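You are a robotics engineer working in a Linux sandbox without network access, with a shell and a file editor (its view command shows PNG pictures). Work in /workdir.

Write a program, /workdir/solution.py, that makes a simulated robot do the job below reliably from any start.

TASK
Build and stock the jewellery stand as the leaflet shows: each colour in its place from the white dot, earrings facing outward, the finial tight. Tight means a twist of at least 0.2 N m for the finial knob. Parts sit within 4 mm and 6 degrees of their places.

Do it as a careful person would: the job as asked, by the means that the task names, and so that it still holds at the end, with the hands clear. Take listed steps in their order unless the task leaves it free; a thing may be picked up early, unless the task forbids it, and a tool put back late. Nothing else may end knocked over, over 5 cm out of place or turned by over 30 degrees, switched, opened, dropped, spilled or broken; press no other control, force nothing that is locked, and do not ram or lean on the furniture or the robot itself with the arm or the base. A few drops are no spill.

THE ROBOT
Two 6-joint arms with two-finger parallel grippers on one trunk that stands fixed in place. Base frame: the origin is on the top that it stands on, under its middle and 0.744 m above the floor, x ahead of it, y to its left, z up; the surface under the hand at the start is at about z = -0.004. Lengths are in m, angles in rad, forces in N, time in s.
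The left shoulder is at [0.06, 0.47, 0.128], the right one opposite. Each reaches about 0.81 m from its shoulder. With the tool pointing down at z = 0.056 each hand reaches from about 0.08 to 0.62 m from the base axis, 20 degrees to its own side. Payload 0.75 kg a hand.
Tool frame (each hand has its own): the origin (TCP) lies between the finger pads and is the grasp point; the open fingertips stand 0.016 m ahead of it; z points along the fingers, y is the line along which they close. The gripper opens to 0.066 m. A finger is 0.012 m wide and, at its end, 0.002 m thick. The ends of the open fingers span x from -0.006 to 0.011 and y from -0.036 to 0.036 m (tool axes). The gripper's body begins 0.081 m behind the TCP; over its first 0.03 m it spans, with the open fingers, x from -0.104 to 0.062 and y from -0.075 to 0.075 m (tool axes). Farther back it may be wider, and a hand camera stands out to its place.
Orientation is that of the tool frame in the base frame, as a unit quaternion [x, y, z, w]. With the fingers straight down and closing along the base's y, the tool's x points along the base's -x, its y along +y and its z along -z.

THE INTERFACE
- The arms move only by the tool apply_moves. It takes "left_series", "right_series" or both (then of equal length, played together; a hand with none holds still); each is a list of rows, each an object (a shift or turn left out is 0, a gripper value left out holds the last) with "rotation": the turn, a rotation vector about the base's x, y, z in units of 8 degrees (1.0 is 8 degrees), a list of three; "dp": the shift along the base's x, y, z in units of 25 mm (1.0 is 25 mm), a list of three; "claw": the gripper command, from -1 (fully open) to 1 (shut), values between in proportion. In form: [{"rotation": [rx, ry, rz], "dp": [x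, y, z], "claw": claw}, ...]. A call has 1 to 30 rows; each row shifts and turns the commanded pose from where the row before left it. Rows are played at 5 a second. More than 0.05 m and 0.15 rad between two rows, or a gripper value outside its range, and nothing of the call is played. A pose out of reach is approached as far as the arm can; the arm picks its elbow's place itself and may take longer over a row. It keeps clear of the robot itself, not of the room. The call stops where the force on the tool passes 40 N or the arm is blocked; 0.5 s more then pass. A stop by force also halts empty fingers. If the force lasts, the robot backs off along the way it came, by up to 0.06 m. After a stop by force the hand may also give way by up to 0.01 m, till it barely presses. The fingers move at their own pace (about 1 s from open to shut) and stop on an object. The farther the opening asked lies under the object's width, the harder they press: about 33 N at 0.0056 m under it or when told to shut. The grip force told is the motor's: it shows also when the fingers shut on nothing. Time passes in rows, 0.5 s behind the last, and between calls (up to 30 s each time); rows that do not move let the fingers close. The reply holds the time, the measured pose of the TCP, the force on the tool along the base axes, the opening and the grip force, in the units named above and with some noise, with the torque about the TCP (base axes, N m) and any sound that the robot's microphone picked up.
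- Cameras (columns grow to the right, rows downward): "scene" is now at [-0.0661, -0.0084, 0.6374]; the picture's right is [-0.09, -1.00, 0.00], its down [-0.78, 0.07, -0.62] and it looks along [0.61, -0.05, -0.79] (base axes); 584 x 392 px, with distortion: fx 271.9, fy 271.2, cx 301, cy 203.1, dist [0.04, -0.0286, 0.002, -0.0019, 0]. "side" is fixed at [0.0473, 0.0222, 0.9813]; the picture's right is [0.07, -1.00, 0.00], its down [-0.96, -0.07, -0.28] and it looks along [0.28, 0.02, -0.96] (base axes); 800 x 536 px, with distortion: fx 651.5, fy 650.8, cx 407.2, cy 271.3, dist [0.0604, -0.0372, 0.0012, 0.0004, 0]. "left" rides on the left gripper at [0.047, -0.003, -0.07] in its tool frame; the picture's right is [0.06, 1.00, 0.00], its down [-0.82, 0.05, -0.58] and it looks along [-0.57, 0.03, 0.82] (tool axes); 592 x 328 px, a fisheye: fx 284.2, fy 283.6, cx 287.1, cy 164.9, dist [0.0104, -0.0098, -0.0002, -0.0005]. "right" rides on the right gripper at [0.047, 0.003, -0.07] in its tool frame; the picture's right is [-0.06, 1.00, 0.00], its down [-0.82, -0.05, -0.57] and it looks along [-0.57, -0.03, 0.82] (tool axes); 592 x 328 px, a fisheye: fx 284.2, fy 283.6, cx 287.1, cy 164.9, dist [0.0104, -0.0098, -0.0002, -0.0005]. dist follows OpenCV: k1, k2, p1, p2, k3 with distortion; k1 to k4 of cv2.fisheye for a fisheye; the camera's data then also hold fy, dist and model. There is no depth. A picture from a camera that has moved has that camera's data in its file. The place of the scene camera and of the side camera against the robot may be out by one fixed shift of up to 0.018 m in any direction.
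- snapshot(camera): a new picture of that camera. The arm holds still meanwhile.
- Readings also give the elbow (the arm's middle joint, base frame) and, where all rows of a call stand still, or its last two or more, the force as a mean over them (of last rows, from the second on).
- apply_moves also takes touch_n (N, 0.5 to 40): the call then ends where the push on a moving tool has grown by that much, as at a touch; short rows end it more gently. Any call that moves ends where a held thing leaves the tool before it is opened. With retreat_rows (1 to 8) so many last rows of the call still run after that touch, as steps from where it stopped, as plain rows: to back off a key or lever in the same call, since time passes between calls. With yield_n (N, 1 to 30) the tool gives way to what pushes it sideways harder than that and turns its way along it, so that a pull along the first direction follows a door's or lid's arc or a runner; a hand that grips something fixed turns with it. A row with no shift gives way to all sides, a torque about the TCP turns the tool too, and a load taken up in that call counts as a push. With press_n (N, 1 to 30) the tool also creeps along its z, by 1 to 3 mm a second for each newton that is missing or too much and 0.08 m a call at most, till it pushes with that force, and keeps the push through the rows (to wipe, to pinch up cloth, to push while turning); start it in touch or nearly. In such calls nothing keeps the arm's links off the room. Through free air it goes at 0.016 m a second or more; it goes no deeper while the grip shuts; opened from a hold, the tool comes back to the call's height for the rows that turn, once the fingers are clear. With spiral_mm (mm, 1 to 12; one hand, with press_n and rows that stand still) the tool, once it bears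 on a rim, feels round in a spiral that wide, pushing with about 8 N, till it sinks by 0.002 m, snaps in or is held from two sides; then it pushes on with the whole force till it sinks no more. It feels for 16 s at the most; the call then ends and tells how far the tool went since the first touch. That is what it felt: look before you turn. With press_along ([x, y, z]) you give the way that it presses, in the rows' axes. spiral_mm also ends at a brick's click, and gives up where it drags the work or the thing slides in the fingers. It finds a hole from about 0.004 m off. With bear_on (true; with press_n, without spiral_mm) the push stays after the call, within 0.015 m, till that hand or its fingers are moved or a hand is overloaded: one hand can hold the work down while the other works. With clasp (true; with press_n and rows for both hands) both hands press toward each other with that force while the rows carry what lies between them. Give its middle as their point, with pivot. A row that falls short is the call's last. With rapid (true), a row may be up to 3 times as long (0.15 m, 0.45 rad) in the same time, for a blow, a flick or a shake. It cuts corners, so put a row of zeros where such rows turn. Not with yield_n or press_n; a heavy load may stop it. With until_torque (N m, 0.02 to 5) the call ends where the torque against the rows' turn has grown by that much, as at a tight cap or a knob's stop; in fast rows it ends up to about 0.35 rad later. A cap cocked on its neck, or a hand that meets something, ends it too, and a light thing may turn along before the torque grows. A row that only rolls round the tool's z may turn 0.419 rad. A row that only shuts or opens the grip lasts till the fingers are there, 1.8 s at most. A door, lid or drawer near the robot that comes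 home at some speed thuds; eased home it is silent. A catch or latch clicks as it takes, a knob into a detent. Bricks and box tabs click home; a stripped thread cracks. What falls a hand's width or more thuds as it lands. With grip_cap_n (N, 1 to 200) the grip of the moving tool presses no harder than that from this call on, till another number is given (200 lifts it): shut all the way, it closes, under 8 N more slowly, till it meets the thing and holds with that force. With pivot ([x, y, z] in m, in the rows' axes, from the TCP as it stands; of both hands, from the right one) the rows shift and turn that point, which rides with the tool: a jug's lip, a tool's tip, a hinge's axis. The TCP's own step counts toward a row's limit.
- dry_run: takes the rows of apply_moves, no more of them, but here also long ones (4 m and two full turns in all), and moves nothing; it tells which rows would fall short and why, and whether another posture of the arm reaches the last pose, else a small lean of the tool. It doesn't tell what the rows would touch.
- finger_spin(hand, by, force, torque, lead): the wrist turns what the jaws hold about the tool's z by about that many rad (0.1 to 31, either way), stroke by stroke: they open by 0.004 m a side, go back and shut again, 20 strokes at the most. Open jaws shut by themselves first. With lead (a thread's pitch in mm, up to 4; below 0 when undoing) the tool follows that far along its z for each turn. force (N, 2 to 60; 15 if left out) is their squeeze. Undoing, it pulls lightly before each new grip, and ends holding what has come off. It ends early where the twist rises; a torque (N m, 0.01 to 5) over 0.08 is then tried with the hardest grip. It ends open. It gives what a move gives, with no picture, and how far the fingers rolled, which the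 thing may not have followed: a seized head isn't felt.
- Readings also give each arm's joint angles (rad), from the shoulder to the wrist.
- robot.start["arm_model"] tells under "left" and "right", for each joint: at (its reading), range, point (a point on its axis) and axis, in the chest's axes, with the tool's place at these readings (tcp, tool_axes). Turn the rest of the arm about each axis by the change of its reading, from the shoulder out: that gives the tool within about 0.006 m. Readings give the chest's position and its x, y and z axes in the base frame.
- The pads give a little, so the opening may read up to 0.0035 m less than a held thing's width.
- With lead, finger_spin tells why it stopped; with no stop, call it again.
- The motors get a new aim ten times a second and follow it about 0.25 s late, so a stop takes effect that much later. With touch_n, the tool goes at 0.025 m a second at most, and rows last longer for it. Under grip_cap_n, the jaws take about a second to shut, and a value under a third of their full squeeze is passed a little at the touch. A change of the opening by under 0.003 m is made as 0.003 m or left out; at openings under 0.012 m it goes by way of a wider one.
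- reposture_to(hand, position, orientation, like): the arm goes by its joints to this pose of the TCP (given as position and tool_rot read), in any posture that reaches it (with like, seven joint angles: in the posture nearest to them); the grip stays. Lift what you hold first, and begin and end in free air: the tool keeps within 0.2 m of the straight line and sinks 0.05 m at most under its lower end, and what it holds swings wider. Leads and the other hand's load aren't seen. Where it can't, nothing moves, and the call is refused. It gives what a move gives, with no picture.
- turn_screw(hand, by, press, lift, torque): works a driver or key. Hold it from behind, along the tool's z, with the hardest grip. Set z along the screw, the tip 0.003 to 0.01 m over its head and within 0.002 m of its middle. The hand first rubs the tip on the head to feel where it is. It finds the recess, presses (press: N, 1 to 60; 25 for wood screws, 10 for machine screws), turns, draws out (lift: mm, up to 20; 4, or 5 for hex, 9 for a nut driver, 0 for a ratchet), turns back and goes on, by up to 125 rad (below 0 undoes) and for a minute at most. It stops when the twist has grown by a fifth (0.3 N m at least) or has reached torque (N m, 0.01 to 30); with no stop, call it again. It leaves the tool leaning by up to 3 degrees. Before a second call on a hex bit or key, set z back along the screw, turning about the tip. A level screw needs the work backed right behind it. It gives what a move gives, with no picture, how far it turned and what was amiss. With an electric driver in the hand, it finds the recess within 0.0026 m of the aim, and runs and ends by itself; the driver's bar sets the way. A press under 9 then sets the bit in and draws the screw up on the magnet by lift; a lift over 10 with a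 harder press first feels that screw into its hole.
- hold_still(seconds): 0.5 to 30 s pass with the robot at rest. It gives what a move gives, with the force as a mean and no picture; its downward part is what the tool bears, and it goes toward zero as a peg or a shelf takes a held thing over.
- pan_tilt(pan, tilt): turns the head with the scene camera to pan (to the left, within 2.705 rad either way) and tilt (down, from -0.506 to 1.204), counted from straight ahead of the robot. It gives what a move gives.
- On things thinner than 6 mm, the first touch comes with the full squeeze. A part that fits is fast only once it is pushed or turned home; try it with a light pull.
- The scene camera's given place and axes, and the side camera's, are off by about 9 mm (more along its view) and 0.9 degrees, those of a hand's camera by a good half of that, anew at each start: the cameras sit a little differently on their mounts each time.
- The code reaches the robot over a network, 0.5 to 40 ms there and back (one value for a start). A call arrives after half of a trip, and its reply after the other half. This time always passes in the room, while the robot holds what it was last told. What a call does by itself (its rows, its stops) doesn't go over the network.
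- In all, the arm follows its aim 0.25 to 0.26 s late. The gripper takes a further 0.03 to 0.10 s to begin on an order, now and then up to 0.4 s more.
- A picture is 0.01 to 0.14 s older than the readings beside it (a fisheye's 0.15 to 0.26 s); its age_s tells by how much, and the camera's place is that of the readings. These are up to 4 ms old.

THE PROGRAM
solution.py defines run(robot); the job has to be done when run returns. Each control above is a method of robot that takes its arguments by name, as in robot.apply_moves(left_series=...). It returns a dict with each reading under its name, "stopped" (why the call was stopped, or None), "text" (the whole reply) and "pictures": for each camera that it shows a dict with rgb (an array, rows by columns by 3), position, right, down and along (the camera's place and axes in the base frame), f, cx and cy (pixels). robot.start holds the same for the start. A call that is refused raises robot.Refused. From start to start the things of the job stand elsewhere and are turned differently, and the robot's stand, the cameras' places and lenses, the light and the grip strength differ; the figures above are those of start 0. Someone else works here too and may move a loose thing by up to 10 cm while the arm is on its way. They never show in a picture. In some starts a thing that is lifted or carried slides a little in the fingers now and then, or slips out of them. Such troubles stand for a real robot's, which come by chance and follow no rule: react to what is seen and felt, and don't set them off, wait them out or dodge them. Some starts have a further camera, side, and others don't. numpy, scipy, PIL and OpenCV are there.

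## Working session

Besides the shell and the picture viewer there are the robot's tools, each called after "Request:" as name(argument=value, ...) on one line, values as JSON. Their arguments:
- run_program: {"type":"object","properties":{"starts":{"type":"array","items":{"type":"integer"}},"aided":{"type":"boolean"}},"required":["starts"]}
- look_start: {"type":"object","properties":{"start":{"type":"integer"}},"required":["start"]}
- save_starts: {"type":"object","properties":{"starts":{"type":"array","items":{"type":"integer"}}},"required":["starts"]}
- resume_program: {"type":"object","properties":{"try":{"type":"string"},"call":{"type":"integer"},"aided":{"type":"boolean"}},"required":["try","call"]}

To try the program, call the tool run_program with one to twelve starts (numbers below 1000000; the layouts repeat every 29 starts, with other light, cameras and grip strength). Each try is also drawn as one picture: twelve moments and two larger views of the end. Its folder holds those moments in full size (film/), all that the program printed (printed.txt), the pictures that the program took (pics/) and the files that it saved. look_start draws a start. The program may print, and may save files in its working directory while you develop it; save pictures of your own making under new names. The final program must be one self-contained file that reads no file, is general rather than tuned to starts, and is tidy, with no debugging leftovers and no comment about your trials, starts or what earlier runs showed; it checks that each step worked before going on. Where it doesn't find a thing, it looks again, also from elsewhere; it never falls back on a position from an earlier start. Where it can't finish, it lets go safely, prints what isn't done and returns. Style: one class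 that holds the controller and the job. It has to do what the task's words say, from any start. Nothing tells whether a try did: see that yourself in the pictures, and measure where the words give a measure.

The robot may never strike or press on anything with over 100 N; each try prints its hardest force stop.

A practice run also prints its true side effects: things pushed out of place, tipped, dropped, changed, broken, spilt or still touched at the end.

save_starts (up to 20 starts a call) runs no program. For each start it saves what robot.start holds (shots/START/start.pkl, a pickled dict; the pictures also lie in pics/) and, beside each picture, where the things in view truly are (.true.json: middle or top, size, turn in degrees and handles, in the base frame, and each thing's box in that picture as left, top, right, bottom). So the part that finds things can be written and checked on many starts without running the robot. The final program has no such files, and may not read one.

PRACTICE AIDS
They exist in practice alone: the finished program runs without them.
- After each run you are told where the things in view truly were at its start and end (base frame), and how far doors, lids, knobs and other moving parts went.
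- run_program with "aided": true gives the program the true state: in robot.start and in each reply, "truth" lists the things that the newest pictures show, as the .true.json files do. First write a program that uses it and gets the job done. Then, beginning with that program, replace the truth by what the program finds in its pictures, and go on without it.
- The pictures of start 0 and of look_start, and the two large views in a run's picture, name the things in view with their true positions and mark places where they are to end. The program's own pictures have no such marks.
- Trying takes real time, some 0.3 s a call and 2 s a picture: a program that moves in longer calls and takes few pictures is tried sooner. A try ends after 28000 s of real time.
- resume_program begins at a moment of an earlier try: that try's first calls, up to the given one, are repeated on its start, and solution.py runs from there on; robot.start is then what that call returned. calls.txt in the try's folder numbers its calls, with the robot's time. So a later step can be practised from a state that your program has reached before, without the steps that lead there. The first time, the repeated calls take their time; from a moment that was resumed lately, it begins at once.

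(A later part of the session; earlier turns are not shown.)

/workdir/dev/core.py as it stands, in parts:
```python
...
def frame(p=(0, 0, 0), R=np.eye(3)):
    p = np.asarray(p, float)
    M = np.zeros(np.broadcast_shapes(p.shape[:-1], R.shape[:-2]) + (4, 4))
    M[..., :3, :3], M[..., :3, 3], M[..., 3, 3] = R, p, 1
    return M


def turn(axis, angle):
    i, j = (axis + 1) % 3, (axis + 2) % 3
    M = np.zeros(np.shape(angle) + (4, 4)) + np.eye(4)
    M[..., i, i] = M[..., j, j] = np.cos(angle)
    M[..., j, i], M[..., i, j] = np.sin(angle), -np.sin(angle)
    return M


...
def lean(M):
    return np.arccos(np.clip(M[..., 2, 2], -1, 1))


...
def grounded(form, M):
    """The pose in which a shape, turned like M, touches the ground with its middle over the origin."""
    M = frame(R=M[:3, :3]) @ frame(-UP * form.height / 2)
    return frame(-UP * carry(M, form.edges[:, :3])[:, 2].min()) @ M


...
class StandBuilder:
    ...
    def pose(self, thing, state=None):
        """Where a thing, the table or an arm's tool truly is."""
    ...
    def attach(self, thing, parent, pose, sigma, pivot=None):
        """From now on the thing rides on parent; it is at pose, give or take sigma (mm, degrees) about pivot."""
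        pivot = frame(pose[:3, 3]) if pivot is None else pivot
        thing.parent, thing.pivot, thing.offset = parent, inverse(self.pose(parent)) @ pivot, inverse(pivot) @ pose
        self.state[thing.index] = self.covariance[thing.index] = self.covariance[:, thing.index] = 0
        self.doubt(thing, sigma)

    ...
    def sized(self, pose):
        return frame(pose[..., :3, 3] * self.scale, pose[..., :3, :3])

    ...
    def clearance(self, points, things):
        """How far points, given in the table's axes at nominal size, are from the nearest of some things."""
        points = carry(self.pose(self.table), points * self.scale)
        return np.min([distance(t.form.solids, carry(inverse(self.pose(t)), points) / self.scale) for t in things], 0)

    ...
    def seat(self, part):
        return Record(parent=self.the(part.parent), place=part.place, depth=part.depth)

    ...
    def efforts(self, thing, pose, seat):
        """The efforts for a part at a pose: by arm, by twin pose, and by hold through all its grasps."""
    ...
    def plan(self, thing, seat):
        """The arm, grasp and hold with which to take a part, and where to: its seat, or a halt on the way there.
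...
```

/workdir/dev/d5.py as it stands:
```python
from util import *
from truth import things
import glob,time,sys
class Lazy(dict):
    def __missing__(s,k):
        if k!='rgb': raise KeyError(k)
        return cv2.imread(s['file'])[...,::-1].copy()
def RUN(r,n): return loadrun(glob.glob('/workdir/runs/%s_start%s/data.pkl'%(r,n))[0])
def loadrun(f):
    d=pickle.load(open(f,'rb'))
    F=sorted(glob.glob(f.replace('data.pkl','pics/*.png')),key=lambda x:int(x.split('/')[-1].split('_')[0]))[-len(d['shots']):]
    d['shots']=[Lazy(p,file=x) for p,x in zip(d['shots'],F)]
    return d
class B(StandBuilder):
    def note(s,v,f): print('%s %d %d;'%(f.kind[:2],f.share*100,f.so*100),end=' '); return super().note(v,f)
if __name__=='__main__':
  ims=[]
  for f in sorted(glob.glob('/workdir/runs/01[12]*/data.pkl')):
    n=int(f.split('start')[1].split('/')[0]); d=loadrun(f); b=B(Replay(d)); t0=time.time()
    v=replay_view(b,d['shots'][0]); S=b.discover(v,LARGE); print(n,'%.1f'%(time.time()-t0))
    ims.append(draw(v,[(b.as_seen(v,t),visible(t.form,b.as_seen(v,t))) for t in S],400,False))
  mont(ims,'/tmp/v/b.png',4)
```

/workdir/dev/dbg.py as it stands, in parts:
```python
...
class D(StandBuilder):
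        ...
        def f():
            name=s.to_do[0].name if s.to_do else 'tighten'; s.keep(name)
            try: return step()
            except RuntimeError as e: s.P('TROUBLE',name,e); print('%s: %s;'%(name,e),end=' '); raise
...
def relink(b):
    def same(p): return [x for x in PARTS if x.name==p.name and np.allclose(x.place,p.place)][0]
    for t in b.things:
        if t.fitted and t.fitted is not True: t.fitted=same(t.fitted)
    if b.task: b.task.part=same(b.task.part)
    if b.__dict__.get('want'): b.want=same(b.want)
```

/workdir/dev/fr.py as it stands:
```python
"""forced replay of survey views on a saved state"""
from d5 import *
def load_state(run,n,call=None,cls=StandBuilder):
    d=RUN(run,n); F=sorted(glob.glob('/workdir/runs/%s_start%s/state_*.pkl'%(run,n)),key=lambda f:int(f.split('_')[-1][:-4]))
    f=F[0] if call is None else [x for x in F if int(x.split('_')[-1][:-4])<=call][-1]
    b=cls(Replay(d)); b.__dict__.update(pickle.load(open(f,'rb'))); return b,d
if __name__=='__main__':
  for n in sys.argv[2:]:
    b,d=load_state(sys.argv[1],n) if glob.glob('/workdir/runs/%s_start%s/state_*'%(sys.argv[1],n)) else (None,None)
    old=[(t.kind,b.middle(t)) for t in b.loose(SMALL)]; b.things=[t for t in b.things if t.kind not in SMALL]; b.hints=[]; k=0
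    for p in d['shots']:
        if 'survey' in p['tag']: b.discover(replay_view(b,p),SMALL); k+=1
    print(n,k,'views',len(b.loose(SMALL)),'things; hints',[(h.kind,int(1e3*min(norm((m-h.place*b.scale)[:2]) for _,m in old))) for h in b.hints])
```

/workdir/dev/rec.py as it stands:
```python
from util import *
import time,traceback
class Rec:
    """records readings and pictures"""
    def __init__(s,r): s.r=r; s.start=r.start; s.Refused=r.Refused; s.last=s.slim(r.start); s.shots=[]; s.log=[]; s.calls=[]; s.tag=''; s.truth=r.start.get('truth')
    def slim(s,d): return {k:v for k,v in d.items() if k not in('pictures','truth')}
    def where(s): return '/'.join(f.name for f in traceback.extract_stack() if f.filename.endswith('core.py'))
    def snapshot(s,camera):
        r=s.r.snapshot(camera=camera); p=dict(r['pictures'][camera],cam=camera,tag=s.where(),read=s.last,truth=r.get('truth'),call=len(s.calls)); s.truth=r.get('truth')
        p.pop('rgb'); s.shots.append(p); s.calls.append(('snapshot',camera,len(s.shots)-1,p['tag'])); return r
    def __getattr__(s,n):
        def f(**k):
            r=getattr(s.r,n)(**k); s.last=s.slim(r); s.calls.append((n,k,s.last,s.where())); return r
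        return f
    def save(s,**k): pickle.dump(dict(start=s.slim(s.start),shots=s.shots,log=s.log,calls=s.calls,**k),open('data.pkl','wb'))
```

View /tmp/v/b.png

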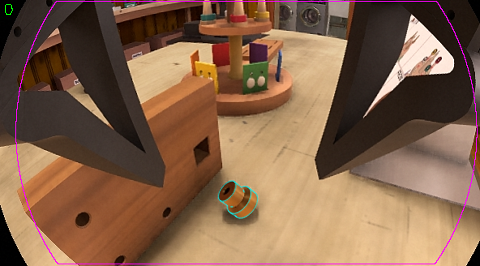

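```bash
cd /workdir/dev; cat > fe.py <<'P'
import os; os.environ['OPENBLAS_NUM_THREADS']='1'
from fr import *
from dbg import relink
b,d=load_state('049','214',721); relink(b); f=b.the('finial'); seat=b.seat(PARTS[-1]); b.setbacks=1
def tr(f,seat):
    if b.efforts(f,b.pose(f),None).min()==np.inf: return 'nudge'
    try: arm,g,h,t=b.plan(f,seat)
    except RuntimeError as e: return 'NONE'
    return '%s%d>%s'%(arm.name[0],180-lean(b.pose(f)@h)/DEG,'seat' if t is seat else 'halt%d'%(lean(t.place)/DEG))
print(b.pose(f),tr(f,seat)); rng=np.random.default_rng(1)
for tilt in (141,83):
    out=[]
    while len(out)<14:
        p=np.array([rng.uniform(.15,.6),rng.uniform(-.4,.2),0])
        if b.clearance(p[None],[t for t in b.things if t is not f])[0]<.02: continue
        b.attach(f,b.table,b.pose(b.table)@b.sized(frame(p)@turn(2,rng.uniform(0,6.3))@grounded(f.form,turn(1,tilt*DEG))),[1]*6); out.append(tr(f,seat))
    print(tilt,*out,flush=True)
P
time python fe.py; grep "FALLEN\|PICK sign\|PICK fin\|TROUBLE" ../runs/049_start212/log.txt; grep -c "slipped" ../runs/0{39,41,45,49}*/log.txt | grep -v ":0"; grep -h "FALLEN" ../runs/0{31,39,41,45,49}*/log.txt
```

```text
[[ 0.7   0.45  0.56  0.42]
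 [ 0.35 -0.89  0.28 -0.14]
 [ 0.63  0.   -0.78  0.03]
 [ 0.    0.    0.    1.  ]] NONE
141 l52>seat NONE l52>seat NONE l41>seat NONE nudge r42>seat r51>seat NONE r52>seat r51>seat r42>seat r51>seat
83 l43>seat r23>seat r7>seat r23>seat r23>seat r33>seat r33>seat r23>seat l23>seat l7>seat r42>seat r33>seat r23>seat NONE
603 t1104 PICK sign None left tilt -0 w22 h16
614 t1122 TROUBLE sign it slipped from the fingers
629 t1186 FALLEN sign [ 0.48  0.11 -0.  ] tilt 1
631 t1193 PICK sign None left tilt -0 w22 h16
692 t1310 PICK finial None right tilt -0 w27 h21
706 t1332 TROUBLE finial it slipped from the fingers
724 t1398 FALLEN finial [ 0.63 -0.09  0.07] tilt 65
743 t1465 FALLEN finial [0.28 0.24 0.03] tilt 131
756 t1497 PICK finial None right tilt 20 w27 h21
../runs/039_start118/log.txt:4
../runs/045_start1012/log.txt:1
../runs/045_start1014/log.txt:1
../runs/049_start212/log.txt:2
../runs/049_start214/log.txt:1
120 t361 FALLEN post [ 0.24 -0.19  0.  ] tilt 0
148 t470 FALLEN post [ 0.24 -0.07  0.04] tilt 91
192 t636 FALLEN post [0.54 0.14 0.04] tilt 92
236 t806 FALLEN post [0.54 0.2  0.  ] tilt 90
333 t1043 FALLEN tier [0.21 0.04 0.02] tilt 15
441 t1275 FALLEN yellow ring [ 0.33 -0.13  0.01] tilt 83
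463 t1360 FALLEN yellow ring [0.52 0.   0.01] tilt 87
507 t1481 FALLEN sign [ 0.47 -0.01  0.03] tilt 179
566 t1623 FALLEN finial [0.31 0.   0.12] tilt 3
167 t511 FALLEN post [0.38 0.04 0.01] tilt 72
230 t667 FALLEN tier [ 0.41  0.17 -0.  ] tilt 0
336 t892 FALLEN yellow ring [ 0.42 -0.1  -0.  ] tilt 1
401 t1031 FALLEN sign [0.46 0.14 0.03] tilt 176
461 t1164 FALLEN finial [ 0.43 -0.1   0.01] tilt 78
152 t408 FALLEN post [ 0.19 -0.17  0.02] tilt 91
207 t549 FALLEN tier [ 0.43  0.35 -0.  ] tilt 1
325 t811 FALLEN yellow ring [ 0.16 -0.06  0.  ] tilt 3
438 t1062 FALLEN sign [0.74 0.55 0.04] tilt 137
457 t1133 FALLEN sign [0.71 0.44 0.06] tilt 57
500 t1253 FALLEN sign [0.71 0.56 0.06] tilt 63
557 t1408 FALLEN finial [0.14 0.09 0.01] tilt 78
126 t368 FALLEN post [0.42 0.08 0.01] tilt 83
179 t510 FALLEN tier [ 0.42  0.18 -0.  ] tilt 0
284 t736 FALLEN yellow ring [ 0.2  -0.06  0.02] tilt 2
346 t929 FALLEN sign [0.4  0.04 0.  ] tilt 0
399 t1047 FALLEN finial [ 0.74 -0.46  0.01] tilt 76
1147 t2120 FALLEN orange card [ 0.22 -0.05  0.07] tilt 176
1655 t2962 FALLEN orange card [0.19 0.31 0.02] tilt 103
1696 t3051 FALLEN orange card [0.16 0.26 0.01] tilt 76
2472 t4318 FALLEN orange card [0.21 0.33 0.02] tilt 90
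637 t1192 FALLEN cone [ 0.36 -0.26  0.02] tilt 85
659 t1288 FALLEN cone [0.15 0.06 0.02] tilt 34
688 t1402 FALLEN cone [ 0.35 -0.13  0.16] tilt 27
708 t1484 FALLEN cone [ 0.27 -0.15  0.15] tilt 32
729 t1568 FALLEN cone [ 0.48 -0.11 -0.  ] tilt 23
751 t1662 FALLEN cone [ 0.15  0.07 -0.  ] tilt 35
772 t1749 FALLEN cone [ 0.51 -0.1   0.15] tilt 33
792 t1836 FALLEN cone [ 0.36 -0.05  0.16] tilt 91
809 t1903 FALLEN cone [ 0.71 -0.24  0.07] tilt 79
873 t2061 FALLEN cone [ 0.36 -0.23  0.02] tilt 79
893 t2147 FALLEN cone [0.23 0.28 0.02] tilt 80
919 t2242 FALLEN cone [ 0.49 -0.1   0.09] tilt 65
939 t2332 FALLEN cone [ 0.13 -0.36  0.05] tilt 125
959 t2409 FALLEN cone [ 0.36 -0.22  0.02] tilt 84
978 t2484 FALLEN cone [ 0.36 -0.26  0.02] tilt 83
998 t2567 FALLEN cone [ 0.17 -0.39 -0.01] tilt 10
1018 t2654 FALLEN cone [ 0.36 -0.26  0.02] tilt 84
1036 t2726 FALLEN cone [ 0.35 -0.38  0.02] tilt 88
1083 t2849 FALLEN cone [ 0.36 -0.28  0.02] tilt 75
1102 t2933 FALLEN cone [ 0.49  0.14 -0.  ] tilt 9
1127 t3016 FALLEN cone [ 0.34 -0.38  0.02] tilt 92
1149 t3107 FALLEN cone [0.19 0.01 0.16] tilt 34
1169 t3190 FALLEN cone [-0.01 -0.05  0.09] tilt 45
1190 t3282 FALLEN cone [ 0.48 -0.1  -0.01] tilt 12
1208 t3351 FALLEN cone [ 0.17 -0.4  -0.  ] tilt 18
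1227 t3424 FALLEN cone [0.28 0.23 0.02] tilt 88
1244 t3490 FALLEN cone [ 0.17 -0.39 -0.  ] tilt 17
1262 t3556 FALLEN cone [ 0.36 -0.29  0.02] tilt 77
1280 t3625 FALLEN cone [ 0.7  -0.27  0.06] tilt 74
1307 t3724 FALLEN cone [ 0.36 -0.26  0.02] tilt 84
1330 t3820 FALLEN cone [ 0.48 -0.11  0.  ] tilt 72
1351 t3906 FALLEN cone [ 0.48 -0.11 -0.  ] tilt 31
1367 t3969 FALLEN cone [ 0.36 -0.26  0.02] tilt 85
1386 t4052 FALLEN cone [0.29 0.22 0.01] tilt 81
1408 t4144 FALLEN cone [ 0.48 -0.07  0.01] tilt 84
1428 t4230 FALLEN cone [0.3  0.16 0.02] tilt 90
1450 t4327 FALLEN cone [ 0.33 -0.13  0.04] tilt 25
1489 t4479 FALLEN cone [0.3  0.16 0.02] tilt 92
1512 t4574 FALLEN cone [ 0.21 -0.   -0.  ] tilt 49
1540 t4675 FALLEN cone [ 0.26 -0.07  0.12] tilt 95
1561 t4768 FALLEN cone [ 0.24 -0.02  0.  ] tilt 33
1589 t4875 FALLEN cone [0.23 0.05 0.01] tilt 6
1609 t4957 FALLEN cone [0.25 0.06 0.01] tilt 12
1627 t5028 FALLEN cone [ 0.18 -0.4   0.  ] tilt 65
1647 t5114 FALLEN cone [0.33 0.07 0.04] tilt 16
1664 t5178 FALLEN cone [0.27 0.3  0.02] tilt 85
1684 t5265 FALLEN cone [0.33 0.05 0.01] tilt 73
1706 t5361 FALLEN cone [ 0.48 -0.11 -0.  ] tilt 60
1728 t5456 FALLEN cone [ 0.28 -0.09  0.1 ] tilt 59
1749 t5541 FALLEN cone [0.21 0.35 0.02] tilt 91
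1776 t5645 FALLEN cone [0.36 0.04 0.02] tilt 88
1795 t5726 FALLEN cone [ 0.28 -0.11  0.02] tilt 86
1815 t5801 FALLEN cone [0.25 0.16 0.02] tilt 88
1837 t5894 FALLEN cone [0.25 0.16 0.01] tilt 78
1860 t5986 FALLEN cone [0.26 0.36 0.02] tilt 91
1880 t6068 FALLEN cone [0.25 0.06 0.01] tilt 12
1897 t6137 FALLEN cone [ 0.16 -0.38  0.  ] tilt 58
1917 t6219 FALLEN cone [ 0.25 -0.11  0.2 ] tilt 36
1940 t6314 FALLEN cone [0.21 0.21 0.02] tilt 90
1968 t6419 FALLEN cone [0.24 0.05 0.01] tilt 15
1988 t6501 FALLEN cone [0.31 0.06 0.01] tilt 3
2009 t6592 FALLEN cone [ 0.24 -0.12  0.03] tilt 95
2027 t6661 FALLEN cone [ 0.35 -0.38  0.01] tilt 81
2046 t6736 FALLEN cone [ 0.36 -0.27  0.02] tilt 84
2065 t6810 FALLEN cone [0.22 0.28 0.01] tilt 78
2083 t6878 FALLEN cone [0.25 0.3  0.01] tilt 83
2105 t6971 FALLEN cone [ 0.23  0.05 -0.  ] tilt 8
2124 t7048 FALLEN cone [ 0.21 -0.1   0.03] tilt 96
2151 t7145 FALLEN cone [0.25 0.16 0.01] tilt 80
2174 t7236 FALLEN cone [ 0.29 -0.11  0.02] tilt 76
2194 t7317 FALLEN cone [ 0.35 -0.38  0.02] tilt 81
2213 t7395 FALLEN cone [ 0.36 -0.38  0.01] tilt 85
2232 t7472 FALLEN cone [0.25 0.15 0.02] tilt 86
2250 t7545 FALLEN cone [0.26 0.36 0.02] tilt 86
2267 t7607 FALLEN cone [ 0.17 -0.38  0.01] tilt 86
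2288 t7694 FALLEN cone [0.3  0.16 0.02] tilt 91
2305 t7756 FALLEN cone [ 0.71 -0.27  0.01] tilt 100
2336 t7878 FALLEN cone [0.36 0.05 0.02] tilt 109
2355 t7956 FALLEN cone [ 0.2  -0.05  0.12] tilt 33
2375 t8043 FALLEN cone [0.23 0.05 0.01] tilt 6
2394 t8125 FALLEN cone [0.3  0.07 0.02] tilt 37
2414 t8211 FALLEN cone [0.24 0.35 0.01] tilt 88
2431 t8280 FALLEN cone [ 0.37 -0.33  0.02] tilt 88
2454 t8376 FALLEN cone [ 0.48 -0.07  0.01] tilt 87
2476 t8478 FALLEN cone [0.23 0.04 0.03] tilt 9
2494 t8549 FALLEN cone [ 0.71 -0.31 -0.  ] tilt 22
2521 t8655 FALLEN cone [0.25 0.06 0.01] tilt 11
2540 t8736 FALLEN cone [0.24 0.05 0.02] tilt 3
2561 t8824 FALLEN cone [0.37 0.06 0.02] tilt 81
2582 t8905 FALLEN cone [ 0.36 -0.22  0.02] tilt 81
2602 t8986 FALLEN cone [ 0.48 -0.11  0.01] tilt 73
2621 t9069 FALLEN cone [0.26 0.36 0.02] tilt 92
2644 t9169 FALLEN cone [ 0.47 -0.    0.01] tilt 102
2664 t9254 FALLEN cone [0.23 0.05 0.01] tilt 4
2683 t9327 FALLEN cone [0.21 0.35 0.02] tilt 89
2710 t9426 FALLEN cone [0.23 0.05 0.02] tilt 5
2730 t9511 FALLEN cone [0.24 0.21 0.02] tilt 88
2750 t9589 FALLEN cone [ 0.36 -0.23  0.02] tilt 81
2773 t9680 FALLEN cone [0.25 0.16 0.02] tilt 89
2789 t9740 FALLEN cone [ 0.48 -0.1   0.01] tilt 70
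2811 t9840 FALLEN cone [ 0.48 -0.11 -0.  ] tilt 56
2828 t9906 FALLEN cone [0.27 0.29 0.02] tilt 88
396 t878 FALLEN post [ 0.45 -0.35  0.01] tilt 92
438 t1055 FALLEN post [ 0.46 -0.36  0.01] tilt 86
484 t1243 FALLEN post [ 0.45 -0.12  0.01] tilt 87
526 t1410 FALLEN post [ 0.45 -0.36  0.01] tilt 86
572 t1582 FALLEN post [ 0.45 -0.35  0.  ] tilt 88
614 t1754 FALLEN post [ 0.57 -0.33  0.02] tilt 90
656 t1907 FALLEN post [ 0.57 -0.33  0.01] tilt 94
701 t2085 FALLEN post [ 0.44 -0.35  0.01] tilt 86
748 t2254 FALLEN post [ 0.45 -0.36  0.02] tilt 89
424 t822 FALLEN cone [0.39 0.25 0.02] tilt 91
442 t899 FALLEN cone [0.61 0.34 0.  ] tilt 38
468 t1000 FALLEN cone [0.35 0.31 0.01] tilt 74
488 t1088 FALLEN cone [ 0.05 -0.   -0.01] tilt 15
508 t1174 FALLEN cone [ 0.45 -0.19  0.01] tilt 25
528 t1262 FALLEN cone [0.35 0.32 0.02] tilt 89
549 t1352 FALLEN cone [ 0.45 -0.18  0.01] tilt 27
570 t1444 FALLEN cone [ 0.28 -0.17  0.11] tilt 18
588 t1517 FALLEN cone [ 0.17 -0.37  0.01] tilt 99
351 t696 FALLEN tier [ 0.49  0.31 -0.  ] tilt 0
846 t1606 FALLEN cone [0.16 0.   0.12] tilt 14
878 t1707 FALLEN cone [0.15 0.01 0.11] tilt 1
514 t970 FALLEN yellow ring [ 0.68 -0.12 -0.  ] tilt 1
629 t1186 FALLEN sign [ 0.48  0.11 -0.  ] tilt 1
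724 t1398 FALLEN finial [ 0.63 -0.09  0.07] tilt 65
743 t1465 FALLEN finial [0.28 0.24 0.03] tilt 131
719 t1379 FALLEN finial [ 0.44 -0.15  0.03] tilt 141
real	0m28.407s
user	0m26.751s
sys	0m1.367s
```

```bash
cd /workdir; ls; ls dev | head -100; cat dev/build.sh; cat dev/fe.py; wc -l dev/src/*.py dev/core.py
```

```text
dev
pics
runs
shots
solution.py
start0
__pycache__
ba.py
bm0.py
bm1.py
bm2.py
build.sh
c1.py
c2.py
c3.py
chk.py
collect.py
core.py
d1.py
d2.py
d3.py
d4.py
d5.py
d6.py
dbg.py
drop.py
e1.py
e2.py
e3.py
e4.py
e5.py
ed.py
endchk.py
endchk2.py
ends046.txt
f1.py
f2.py
f3.py
f4.py
f5.py
fe.py
final_v1.py
final_v2.py
fr.py
g1.py
g2.py
g3.py
g4.py
g5.py
g6.py
g7.py
g8.py
geo.py
j1.py
k0.py
l1.py
l2.py
lc.sh
lg.sh
lib0.py
m1.py
m2.py
m3.py
mont.py
n1.py
n2.py
n3.py
n4.py
n5.py
n6.py
n7.py
ov.py
ov2.py
ov3.py
p1.py
p2.py
p3.py
p4.py
p5.py
q1.py
r1.py
r2.py
raw.py
rec.py
rp.py
s1.py
s2.py
s3.py
sh.py
sm.py
sol_dev.py
sol_lowdrop.py
sol_mix.py
src
src_ctx10
src_ctx11
src_ctx3
src_ctx4
src_ctx5
src_ctx6
src_ctx7
src_ctx8
src_ctx9
t.py
tl.py
tq.py
#!/bin/bash
cd /workdir/dev; python - <<'P'
import glob
out=''
for f in sorted(glob.glob('src/*.py')):
    t=open(f).read().strip('\n')+'\n'
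    out+=('' if not out else '\n' if t.startswith('    ') else '\n\n')+t
open('core.py','w').write(out)
P
import os; os.environ['OPENBLAS_NUM_THREADS']='1'
from fr import *
from dbg import relink
b,d=load_state('049','214',721); relink(b); f=b.the('finial'); seat=b.seat(PARTS[-1]); b.setbacks=1
def tr(f,seat):
    if b.efforts(f,b.pose(f),None).min()==np.inf: return 'nudge'
    try: arm,g,h,t=b.plan(f,seat)
    except RuntimeError as e: return 'NONE'
    return '%s%d>%s'%(arm.name[0],180-lean(b.pose(f)@h)/DEG,'seat' if t is seat else 'halt%d'%(lean(t.place)/DEG))
print(b.pose(f),tr(f,seat)); rng=np.random.default_rng(1)
for tilt in (141,83):
    out=[]
    while len(out)<14:
        p=np.array([rng.uniform(.15,.6),rng.uniform(-.4,.2),0])
        if b.clearance(p[None],[t for t in b.things if t is not f])[0]<.02: continue
        b.attach(f,b.table,b.pose(b.table)@b.sized(frame(p)@turn(2,rng.uniform(0,6.3))@grounded(f.form,turn(1,tilt*DEG))),[1]*6); out.append(tr(f,seat))
    print(tilt,*out,flush=True)
   150 dev/src/1_geom.py
   164 dev/src/2_shapes.py
   306 dev/src/3_vision.py
    61 dev/src/3z_job.py
   209 dev/src/4_est.py
   170 dev/src/5_move.py
   375 dev/src/6_find.py
   494 dev/src/7_hands.py
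    91 dev/src/8_work.py
  2032 dev/core.py
  4052 total
```

```bash
cd /workdir/dev; cat src/7_hands.py
```

```text
    # Choosing how to hold a part.

    def seat(self, part):
        return Record(parent=self.the(part.parent), place=part.place, depth=part.depth)

    def place(self, seat):
        return self.pose(seat.parent) @ self.sized(seat.place)

    def gap(self, grasp):
        """The opening with which the fingers go round a part."""
        return grasp.width * self.scale + CLEAR * (0.6 if grasp.edgewise else 1)

    def rise(self, thing, seat):
        """How far the hand must go up to have the part, or else the open fingers, clear."""
        return max(seat.depth if seat else 0, thing.form.height - GRASPS[thing.kind][0].height) + 0.02

    def holds(self, thing, grasp):
        """The tool poses of a grasp in the part's axes, for each of the part's twin poses."""
        return (self.sized(grasp.pads) @ frame(-PAD)).reshape(thing.form.folds, -1, 4, 4)

    def effort(self, arm, thing, grasp, tools, rise):
        """How awkward it is to come down to each of these tool poses; infinite where it cannot be done."""
        q = np.array([self.joints(arm, raised(tools, up)) for up in (0, rise / 2, rise)])
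        spare, cost, slant = slack(q).min(0), np.full(tools.shape[:-2], np.inf), abs(tools[..., 2, 1])
        able = (spare > 0.01) & (abs(q[2] - q[0]).max(-1) < 0.9) & (slant < 0.75) & (tools[..., 2, 2] < 0.2)
        held, arm.held = arm.held, None
        room = self.room(arm, q[:, able], self.gap(grasp), [thing], floor=-0.007).min(0)
        tilt, arm.held = np.arccos(-tools[able][:, 2, 2].clip(-1, 1)), held
        cramp = np.interp(room / MM, [-1, 4, 6, 12, 40], [20, 3, 2, 1, 0.3], left=np.inf)
        cost[able] = 0.08 / spare[able] + cramp + 2 * tilt ** 2 + 12 * slant[able]
        return cost

    def efforts(self, thing, pose, seat):
        """The efforts for a part at a pose: by arm, by twin pose, and by hold through all its grasps."""
        costs, rise = [], self.rise(thing, seat)
        for grasp in GRASPS[thing.kind]:
            holds = self.holds(thing, grasp)
            blind = holds[..., 2, 0] * BLIND_TILT.get(thing.kind, 0) > 0.05
            extra = 1.5 * blind + ((np.inf if seat else 8) if grasp.edgewise else 0)
            costs.append([self.effort(arm, thing, grasp, pose @ holds, rise) + extra for arm in self.arms])
        return np.concatenate(costs, 2)

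    def spots(self, thing, rest):
        """Seats on free spots of the table, for a part that is to rest there in a given way."""
        spots = self.rng.permutation(self.cells[norm((self.cells - [0.32, 0, 0]) * [1, 0.55, 1]) < 0.22])[::5]
        free = self.clearance(spots, [t for t in self.things if t is not thing]) - extent(thing.form, rest)
        return [Record(parent=self.table, place=frame(spots[k]) @ turn(2, 2.4 * n) @ rest, depth=0)
                for n, k in enumerate(np.argsort(-np.minimum(free, 0.04), kind="stable")[:24]) if free[k] > 0.005]

    def halts(self, thing):
        """Free seats, and spots on the table, where a part can be set down and taken anew."""
        seats = [self.seat(part) for part in PARTS if part.kind == thing.kind in ("card", "cone")]
        if thing.kind == "card":
            seats += [Record(parent=self.the("rack"), place=slot, depth=0.015) for slot in RACK_SLOTS]
            seats += [Record(parent=s.parent, place=s.place @ turn(2, np.pi), depth=s.depth) for s in seats]
        taken = np.array([self.pose(t)[:3, 3] for t in self.things if t is not thing])
        seats = [seat for seat in seats if norm(taken - self.place(seat)[:3, 3]).min() > 0.01]
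        for _, rest, _ in RESTS[thing.kind]:
            if thing.kind != "card" and (lean(rest) < 0.1 or lean(self.pose(thing)) > 0.3):
                seats += self.spots(thing, rest)
        return seats

    def leg(self, start, end):
        """The effort of a move for each way to take the part, given the efforts at its two ends."""
        return start + end.min(1, keepdims=True)

    def plan(self, thing, seat):
        """The arm, grasp and hold with which to take a part, and where to: its seat, or a halt on the way there.

        After setbacks it chooses more freely."""
        here, there = self.efforts(thing, self.pose(thing), thing.seat), self.efforts(thing, self.place(seat), seat)
        ways = [(grasp, holds) for grasp in GRASPS[thing.kind] for holds in self.holds(thing, grasp).swapaxes(0, 1)]
        there[..., [grasp.edgewise for grasp, _ in ways]] = 0
        here += max(self.setbacks - 1, 0) * self.rng.random(here.shape)
        options = [(self.leg(here, there), seat)]
        for halt in self.halts(thing) if options[0][0].min() > 6 else ():
            between = self.efforts(thing, self.place(halt), halt)
            shaky = thing.kind in ("cone", "post") and not halt.depth and lean(halt.place) < 1
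            options.append((self.leg(here, between) + self.leg(between, there).min() + 5 * shaky, halt))
        costs, target = min(options, key=lambda option: option[0].min())
        if costs.min() == np.inf:
            raise RuntimeError("neither hand can bring it there")
        side, twin, index = np.unravel_index(costs.argmin(), costs.shape)
        grasp, holds = ways[index]
        return self.arms[side], grasp, holds[twin], target

    def pair(self):
        """The next part and the thing for it. Like things are shared out by effort, and the hardest goes first."""
        parts = [part for part in self.to_do if part.name == self.to_do[0].name]
        self.search(parts)
        things = self.spares(parts[0])[:len(parts)]
        if not things:
            raise RuntimeError("it cannot be found")
        if len(parts) == 1:
            return parts[0], things[0]
        here = [self.efforts(thing, self.pose(thing), thing.seat) for thing in things]
        there = [self.efforts(things[0], self.place(seat), seat) for seat in map(self.seat, parts)]
        costs = np.array([[min(self.leg(a, b).min(), 20 + min(b.min(), 9)) for b in there] for a in here])
        row, column = max(zip(*linear_sum_assignment(costs)), key=lambda cell: costs[cell])
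        return parts[column], things[row]

    # Taking a part.

    def fingers(self, arm, gap):
        self.play(arm, [arm.command], gap)

    def grips(self, arm, grasp):
        return grasp.width / 3 < arm.opening < grasp.width * self.scale + 0.003 and arm.squeeze > 0.6

    def pinch(self, arm, width):
        """Sets the fingertips lightly down beside a flat card, and shuts them bit by bit until they just hold it."""
        for _ in range(3):
            if arm.force[2] < 5:
                self.slide(arm, self.pose(arm) @ frame(UP * 0.002), 0.003, free=False)
        for lift in (0, 0.3, 0.5):
            if arm.force[2] > 2.5:
                self.slide(arm, frame(UP * lift * MM) @ self.pose(arm), free=False)
        for spare in np.arange(0.8, -2, -0.2):
            if arm.squeeze < 1.7:
                self.fingers(arm, width + 0.005)
                self.fingers(arm, width + spare * MM)

    def clamp(self, arm, thing, grasp, hold):
        """Shuts the fingers on a part. Where they meet the hooks on a card, they take it nearer to its top."""
        self.fingers(arm, 0)
        if thing.kind == "card" and arm.opening > grasp.width + 0.0005:
            self.fingers(arm, self.gap(grasp))
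            self.settle(arm, self.pose(thing) @ frame(UP * 0.002) @ hold, 0.7 * MM)
            self.fingers(arm, 0)

    def settle(self, arm, goal, height=1.3 * MM):
        """Brings the tool, or the foot of what it holds, to a pose as exactly as the arm allows."""
        foot = (self.grip(arm) if arm.held else frame())[:, 3]
        for attempt in range(10):
            if not self.slide(arm, goal, 0.005) or arm.force[2] > 13:
                raise RuntimeError("the " + arm.name + " hand was stopped")
            miss = (self.pose(arm) - goal) @ foot / (1 + 0.1 * attempt)
            if norm(miss[:2]) < 0.7 * MM and abs(miss[2]) < height:
                return

    @contextmanager
    def above(self, arm, top, gap=None):
        """Brings the tool to a pose over the work, and afterwards straight up to that level again."""
        self.travel(arm, self.joints(arm, top), gap)
        try:
            yield
        finally:
            self.slide(arm, frame(UP * (top - self.pose(arm))[2, 3]) @ self.pose(arm), 0.005, free=False)

    def approach(self, arm, thing, hold, heights):
        """Lowers the open fingers round a thing, looking at it on the way."""
        for height in heights:
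            self.doubt(thing, [0.3, 0.3, 0.1, 0, 0, 0])
            if self.measure(self.snap(arm), thing, 0.27, NUDGE) is False:
                raise RuntimeError("it is not where it was seen")
            self.settle(arm, raised(self.pose(thing) @ hold, height), 1.3 * MM + height / 4)

    def pick(self, arm, thing, grasp, hold):
        rise = self.rise(thing, thing.seat)
        with self.above(arm, raised(self.pose(thing) @ hold, rise), self.gap(grasp)):
            self.approach(arm, thing, hold, (rise / 2, 0))
            self.measure(self.snap(arm), thing)
            if grasp.edgewise:
                self.pinch(arm, grasp.width * self.scale)
            else:
                self.clamp(arm, thing, grasp, hold)
            if not self.grips(arm, grasp):
                self.fingers(arm, max(arm.opening + CLEAR, self.gap(grasp)))
                raise RuntimeError("the fingers missed it")
            pad, wanted = self.pose(arm) @ frame(PAD), hold @ frame(PAD)
            astray = twist(inverse(pad) @ self.pose(thing) @ wanted) * [1, 0, 1, 0, 1, grasp.round]
            self.attach(thing, arm, pad @ motion(astray) @ inverse(wanted), [0.5, 0.3, 0.5, 0.6, 1, 0.6], pad)
            arm.held, giver = thing, self.other(arm)
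            thing.grasp, thing.over, thing.seat = grasp, thing.seat, None
            if giver.held is thing:
                giver.held = None
                self.fingers(giver, WIDEST)
                self.slide(giver, self.pose(giver) @ frame(-UP * 0.04))
                giver.waits = giver.q
        self.check_hold(arm)

    def pushes(self, thing):
        """Tracks on which the fingertips can push a thing, each with the room that it then gains."""
        table, others = self.pose(self.table)[:3, 3], [t for t in self.things if t is not thing]
        points = carry(self.pose(thing), thing.form.edges[:, :3] * self.scale)
        middle = points.mean(0)
        for axes in turn(2, np.arange(24) * 15 * DEG)[:, :3, :3]:
            along, aside, up = ((points - middle) @ axes).T
            moved = points + np.outer([0, 0.01, 0.025, 0.04], axes[:, 0])[:, None]
            free = np.minimum(self.clearance((moved - table) / self.scale, others), 0.03)
            for level in {0, up[np.argmin(along + abs(aside))]} if free.min() > free[0].min() - 0.002 else ():
                level = max(level + 0.002, table[2] + 0.006 - middle[2])
                track = np.array([(-0.012, 0, 0.04), (-0.012, 0, 0), (0.01, 0, 0), (0.035, 0, 0)])
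                yield middle + (track + [along.min(), 0, level]) @ axes.T, free[1:].mean() - 0.2 * level

    def nudge(self, thing):
        """Pushes a thing that the fingers cannot get round a little way aside."""
        turns, options = approaches((-30, -15, 0, 15, 30), range(0, 360, 30)).reshape(-1, 4, 4), []
        for track, gain in self.pushes(thing):
            tools = frame(track[:, None] + UP * abs(turns[:, 2, :1]) * 0.003) @ turns @ frame(-PAD)
            for arm in self.arms:
                q = self.joints(arm, tools)
                able = (slack(q).min(0) > 0.05) & (abs(q[-1] - q[0]).max(-1) < 0.9)
                rooms = self.room(arm, q[:, able], 0, [thing], floor=-0.007, enough=0.007).min(0)
                options += [(gain + room + 0.002 * self.rng.random(), arm, poses)
                            for room, poses in zip(rooms, tools[:, able].swapaxes(0, 1)) if room > 0]
        if not options:
            raise RuntimeError("neither hand can get at it")
        _, arm, (top, start, _, end) = max(options, key=lambda option: option[0])
        with self.above(arm, top, 0):
            self.settle(arm, start)
            self.slide(arm, end, 0.003, free=False)
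        self.attach(thing, self.table, end @ inverse(start) @ self.pose(thing), NUDGE)
        self.forget(thing)

    def check_hold(self, arm):
        """A part that slips from the fingers right over a seat is first looked for in that seat."""
        thing = arm.held
        if thing and not self.grips(arm, thing.grasp):
            arm.held = None
            if thing.over and norm((self.pose(thing) - self.place(thing.over))[:2, 3]) < 0.008:
                self.lodge(thing, thing.over)
            else:
                self.forget(thing)
            raise RuntimeError("it slipped from the fingers")

    def lodge(self, thing, seat):
        """Notes that a part sits in a seat."""
        self.attach(thing, seat.parent, self.place(seat), PLAY[thing.kind])
        self.doubt(thing, [1.5 * (not seat.depth)] * 2 + [0] * 4)
        thing.seat, thing.fallen = seat if seat.depth else None, thing.fallen and not seat.depth

    def meeting(self, giver, seat):
        """Joint readings with which to hold out a card, and the hold by which the other hand can then take it on."""
        card, taker, grasp, costs = giver.held, self.other(giver), GRASPS["card"][0], []
        holds, giver.waits = self.holds(card, grasp)[0], PARKED * giver.signs
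        onward = np.min([self.effort(taker, card, grasp, self.place(s) @ holds, self.rise(card, s))
                         + 3 * (s is not seat) for s in [seat] + self.halts(card)], 0)
        rolls = turn(2, np.arange(12) * 30 * DEG)
        q = self.joints(giver, frame(MEETING) @ approaches((40, 55, 70))[:, :, None] @ rolls)
        q = q[slack(q) > 0.15]
        for posture in q:
            giver.waits, tools = posture, self.links(giver, posture)[-1] @ self.grip(giver) @ holds
            costs.append(self.effort(taker, card, grasp, tools, 0.03) + 0.1 / slack(posture))
        giver.waits = giver.q
        costs = np.array(costs) + onward + 6 * holds[:, 2, 0] ** 2 + 1.5 * (holds[:, 2, 0] > 0.05)
        if costs.min() == np.inf:
            raise RuntimeError("the hands cannot meet")
        return q[costs.min(1).argmin()], holds[costs.min(0).argmin()]

    def in_hand(self, view, arm, least, moved):
        """Measures a held part, which may have slid in the fingers; a long one may have slid far lengthwise."""
        lengthwise = abs(self.grip(arm)[:3, 2]) * 40 * arm.held.form.height
        return self.measure(view, arm.held, least, moved + np.r_[lengthwise, 0, 0, 0])

    def examine(self, giver):
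        """Shows a part to the other hand's camera, to see how it sits in the fingers and where any earrings hang."""
        thing, twins = giver.held, flips(giver.held.form)
        giver.waits, votes = (OFFERING if thing.kind == "card" else SHOWING) * giver.signs, np.zeros(len(twins))
        self.travel(giver, giver.waits)
        self.check_hold(giver)
        for side in np.outer((0, -2, 2), self.pose(thing)[:3, 1]):
            if side.any():
                view = self.look_at(self.middle(thing), 0.14 + thing.form.height / 2, 1, side, 1.3, [self.other(giver)])
            else:
                view = self.snap(giver)
            if self.in_hand(view, giver, 0.5, (4, 0.2, 4, 3, 14, 1)):
                votes += [earrings(view, M) for M in self.as_seen(view, thing) @ twins]
            self.doubt(thing, [2, 2, 2, 1.5, 1.5, 1.5])
        if thing.kind == "card" and thing.fallen:
            if not votes.any():
                raise RuntimeError("its face cannot be made out")
            thing.offset = thing.offset @ twins[votes.argmax()]

    def hand_over(self, giver, seat):
        """Examines a held part. Unless a card is held by its faces at the top, the other hand takes it so.

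        Gives the arm that then holds it."""
        thing = giver.held
        try:
            self.examine(giver)
            astray = norm(carry(self.grip(giver), CARD_HEAD).mean(0) - PAD) > 0.025
            if thing.kind == "card" and (thing.grasp.edgewise or astray):
                giver.waits, hold = self.meeting(giver, seat)
                self.travel(giver, giver.waits)
                self.pick(self.other(giver), thing, GRASPS["card"][0], hold)
            thing.fallen = False
        finally:
            self.park()
            giver.waits, self.active = PARKED * giver.signs, giver
        return thing.parent

    # Fitting a part.

    def height(self, thing, seat):
        return (self.pose(thing) - self.place(seat))[2, 3]

    def sink(self, arm, seat, level, leads):
        """Lowers the held part to a level over its seat. The command leads it by a few mm, so it never presses hard.

        Where the hand stalls and feels no force, it is the joints' friction that holds it."""
        thing, start, stalls, sticks = arm.held, self.pose(arm), 0, 0
        mark = self.height(thing, seat)
        while stalls < len(leads) and sticks < 8:
            before = self.height(thing, seat)
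            if before < level:
                return True
            lead = min(leads[stalls] * MM, before + 0.001) + sticks * 0.5 * MM
            self.slide(arm, frame(UP * ((self.pose(arm) - start)[2, 3] - lead)) @ start, 0.003, free=False)
            bending = thing.kind == "card" and arm.force[2] > 5.5
            on_rim = before > seat.depth - 0.005 and arm.force[2] > 7.5
            if self.height(thing, seat) < mark - 0.0008 and not bending and not on_rim:
                mark, stalls, sticks = self.height(thing, seat), 0, sticks // 2
            elif arm.force[2] > 3.3:
                stalls += 1 + bending
            else:
                sticks += 1
        return False

    def has_caught(self, arm):
        """Tries with a light pull whether the finial's thread has caught: if so, the sign comes along."""
        start = self.pose(arm)
        self.settle(arm, frame(UP * 0.006) @ start)
        lift = self.glimpse(self.snap(arm), self.the("sign"), (2, 2, 4, 1, 1, 2)).twist[2]
        self.slide(arm, start, 0.003, free=False)
        return lift > 0.0025

    def beside(self, arm, tool):
        """A pose next to this one, if there is room, from which the held part does not hide its seat."""
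        width = abs(carry(self.grip(arm), arm.held.form.edges[:, :3])[:, 1]).max() + 0.01
        poses = tool @ frame(np.outer([0, -width, width], [0, 1, 0]))
        q = self.joints(arm, poses)
        room = np.minimum(self.room(arm, q, arm.opening, floor=0), 0.2 * slack(q))
        return poses[np.argmax([0.007, *room[1:]])]

    def feel(self, arm, seat, tool):
        """Brings the held part over its seat, finds the opening with light pecks, and lowers it all the way."""
        thing, depth = arm.held, seat.depth * self.scale
        light, brisk, firm = ((3, 3),) * 3 if thing.kind == "card" else ((4, 4.5), (9, 6), (4, 6, 8))
        home = 0.0037 if thing.kind == "finial" else np.clip(seat.depth / 3, 0.003, 0.006)
        for k, peck in enumerate(PECKS[:5 + 5 * self.setbacks]):
            if k % 5 == 0:
                if k:
                    self.slide(arm, tool(self.rise(thing, seat)))
                    self.slide(arm, self.beside(arm, tool(self.rise(thing, seat))))
                self.check_hold(arm)
                view = self.snap(arm)
                self.doubt(thing, [0.2, 0.1, 0.2, 0.2, 0.7, 0.2])
                least = 0.58 if thing.kind in BLIND_TILT else 0.45
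                if self.in_hand(view, arm, least, SLIDE) is False and not self.setbacks:
                    raise RuntimeError("it has shifted in the fingers")
                if self.sight(view, seat.parent) is False:
                    raise RuntimeError("its place has moved")
                self.slide(arm, tool(self.rise(thing, seat)))
                self.slide(arm, tool(depth + 0.01))
                self.sight(self.snap(arm), seat.parent)
            elif thing.kind not in BLIND_TILT:
                view = self.snap(arm)
                self.in_hand(view, arm, 0.5, SLIDE)
                self.sight(view, seat.parent)
            self.settle(arm, frame(peck) @ tool(depth + 0.004), 0.003)
            if self.sink(arm, seat, max(depth - 0.004, 0.0012), light):
                self.sink(arm, seat, 0.012, brisk)
                self.sink(arm, seat, 0.0012, firm)
            if self.height(thing, seat) < home or thing.kind == "finial" and self.has_caught(arm):
                return
            self.slide(arm, frame(UP * (depth + 0.006 - self.height(thing, seat))) @ self.pose(arm), 0.005, free=False)
        raise RuntimeError("it does not go in")

    def insert(self, arm, seats):
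        """Sets the held part into the first of these seats that the hand can reach, and lets go of it."""
        def tool(height):
            return frame(UP * height) @ self.place(seat) @ twin @ inverse(self.grip(arm))

        thing = arm.held
        twins = turn(2, np.arange(thing.form.folds) * 2 * np.pi / thing.form.folds)
        for seat in seats:
            costs = self.effort(arm, thing, thing.grasp, self.place(seat) @ twins @ inverse(self.grip(arm)),
                                self.rise(thing, seat))
            if costs.min() < np.inf:
                break
        else:
            raise RuntimeError("the hand cannot bring it there")
        twin, thing.over = twins[costs.argmin()], seat
        with self.above(arm, self.beside(arm, tool(self.rise(thing, seat)))):
            self.feel(arm, seat, tool)
            self.check_hold(arm)
            self.let_go(arm, thing)
            arm.held = None
            self.lodge(thing, seat)
        view = self.snap(arm)
        self.sight(view, seat.parent)
        if not self.measure(view, thing) and not self.is_there(thing):
            self.forget(thing)
            raise RuntimeError("it did not stay in its place")

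    def let_go(self, arm, thing):
        self.slide(arm, self.pose(arm), free=False)
        self.fingers(arm, self.gap(thing.grasp))

    # Tightening the finial.

    def turns_along(self, view):
        """Follows the stand by its sign, and tells whether it has turned on the table since the last look."""
        base, sign, near = self.the("base"), self.the("sign"), (2, 2, 0, 0, 0, 5)
        start, offsets, merits = self.pose(base), base.offset @ turn(2, np.arange(12) * -10 * DEG), []
        for k, offset in enumerate(offsets):
            base.offset = offset
            merits.append(max(self.glimpse(view, sign, near).share, 0.45) - 0.005 * k)
        base.offset = offsets[np.argmax(merits)]
        self.measure(view, sign, 0.45, near)
        return heading((inverse(self.pose(base)) @ start)[:, 0]) > 4 * DEG

    def stroke(self, arm, finial, span, twists):
        """Turns the gripped finial step by step, noting the twists, and tells whether it has become tight.

        Once the twist rises the hand bears down a little, so that the stand does not turn along on the table."""
        start, centre, angle, sunk, lead, turning = self.pose(arm), self.middle(finial), 0, 0, 0.004, False
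        while angle < span - 0.01 and sunk < 0.003:
            rising = turning or np.mean(twists[-2:]) > TIGHT / 2
            angle = min(span, angle + (7.5 if rising else 15) * DEG)
            goal = frame(-UP * (sunk + (lead if rising else 0.002))) @ swung(start, centre, angle)
            if not self.slide(arm, goal, 0.015, free=False):
                raise RuntimeError("the hand was stopped")
            twists.append(self.reading[arm.name + "_moment"][2])
            sunk = (start - self.pose(arm))[2, 3]
            if rising:
                lead = np.clip(lead + (7 - arm.force[2]) * 0.2 * MM, 0.002, 0.008)
            if rising or twists[-1] > np.median(twists) + 0.045 or angle == span:
                turning = self.turns_along(self.snap(arm))
            if sum(np.array(twists) > TIGHT + min(np.median(twists), 0.07)) > 3:
                return True
        return False

    def crank(self, finial):
        """The arm with which to turn the finial, a deep hold that does not slip so soon, the span of a stroke,
        and the height from which to come down."""
        holds, options = frame(-UP * 0.006) @ self.holds(finial, finial.grasp), []
        for arm, costs in zip(self.arms, self.efforts(finial, self.pose(finial), None)):
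            for steps in (3, 6, 10):
                worst = np.max([np.roll(costs, k, 0) for k in range(steps + 1)], 0) + 3 / steps
                options.append((worst.min(), arm, holds.reshape(-1, 4, 4)[worst.argmin()], steps * 15 * DEG))
        cost, arm, hold, span = min(options, key=lambda option: option[0])
        if cost == np.inf:
            raise RuntimeError("neither hand can turn it")
        return arm, hold, span, self.rise(finial, None) + 0.006

    def tighten(self):
        """Screws the finial down stroke by stroke."""
        finial, twists = self.the("finial"), [0]
        arm, hold, span, rise = self.crank(finial)
        with self.above(arm, raised(self.pose(finial) @ hold, rise), self.gap(finial.grasp)):
            for _ in range(int(12 * 2 * np.pi / span)):
                self.doubt(finial, [0, 0, 0.5, 0, 0, 0])
                self.approach(arm, finial, hold, [0])
                self.fingers(arm, 0)
                try:
                    if self.grips(arm, finial.grasp) and self.stroke(arm, finial, span, twists):
                        break
                finally:
                    self.let_go(arm, finial)
                way_back = swung(self.pose(finial) @ hold, self.middle(finial), np.linspace(span, 0, 20))
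                self.follow(arm, self.joints(arm, way_back))
            else:
                raise RuntimeError("it does not become tight")
        self.confirm(self.the("base"))
        if not self.is_there(finial):
            raise RuntimeError("it is no longer on the post")

    def skew(self, kind):
        """How far a fitted part is turned anticlockwise on the base."""
        return heading((inverse(self.pose(self.the("base"))) @ self.pose(self.the(kind)))[:, 0])

    def square(self):
        """Tightening turns the post, and all that it carries, through their play.

        This turns them back by the finial, with a grip too light to loosen it."""
        finial = self.the("finial")
        arm, hold, span, rise = self.crank(finial)
        hold = turn(2, -span / 2) @ hold
        for allowed, most in ((0.8 * DEG, 3.5 * DEG), (1.2 * DEG, 2 * DEG), (2 * DEG, 2 * DEG)):
            angle = np.clip(0.7 * self.skew("tier") + 0.3 * self.skew("sign"), -most, most)
            if abs(angle) < allowed:
                return
            with self.above(arm, raised(self.pose(finial) @ hold, rise), self.gap(finial.grasp)):
                self.approach(arm, finial, hold, [0])
                self.fingers(arm, finial.grasp.width * self.scale - 0.0016)
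                try:
                    self.slide(arm, swung(self.pose(arm), self.middle(finial), angle), free=False)
                finally:
                    self.fingers(arm, self.gap(finial.grasp))
            self.confirm(self.the("base"))
        if max(abs(self.skew("tier")), abs(self.skew("sign"))) > 5 * DEG:
            raise RuntimeError("it stays askew")
```

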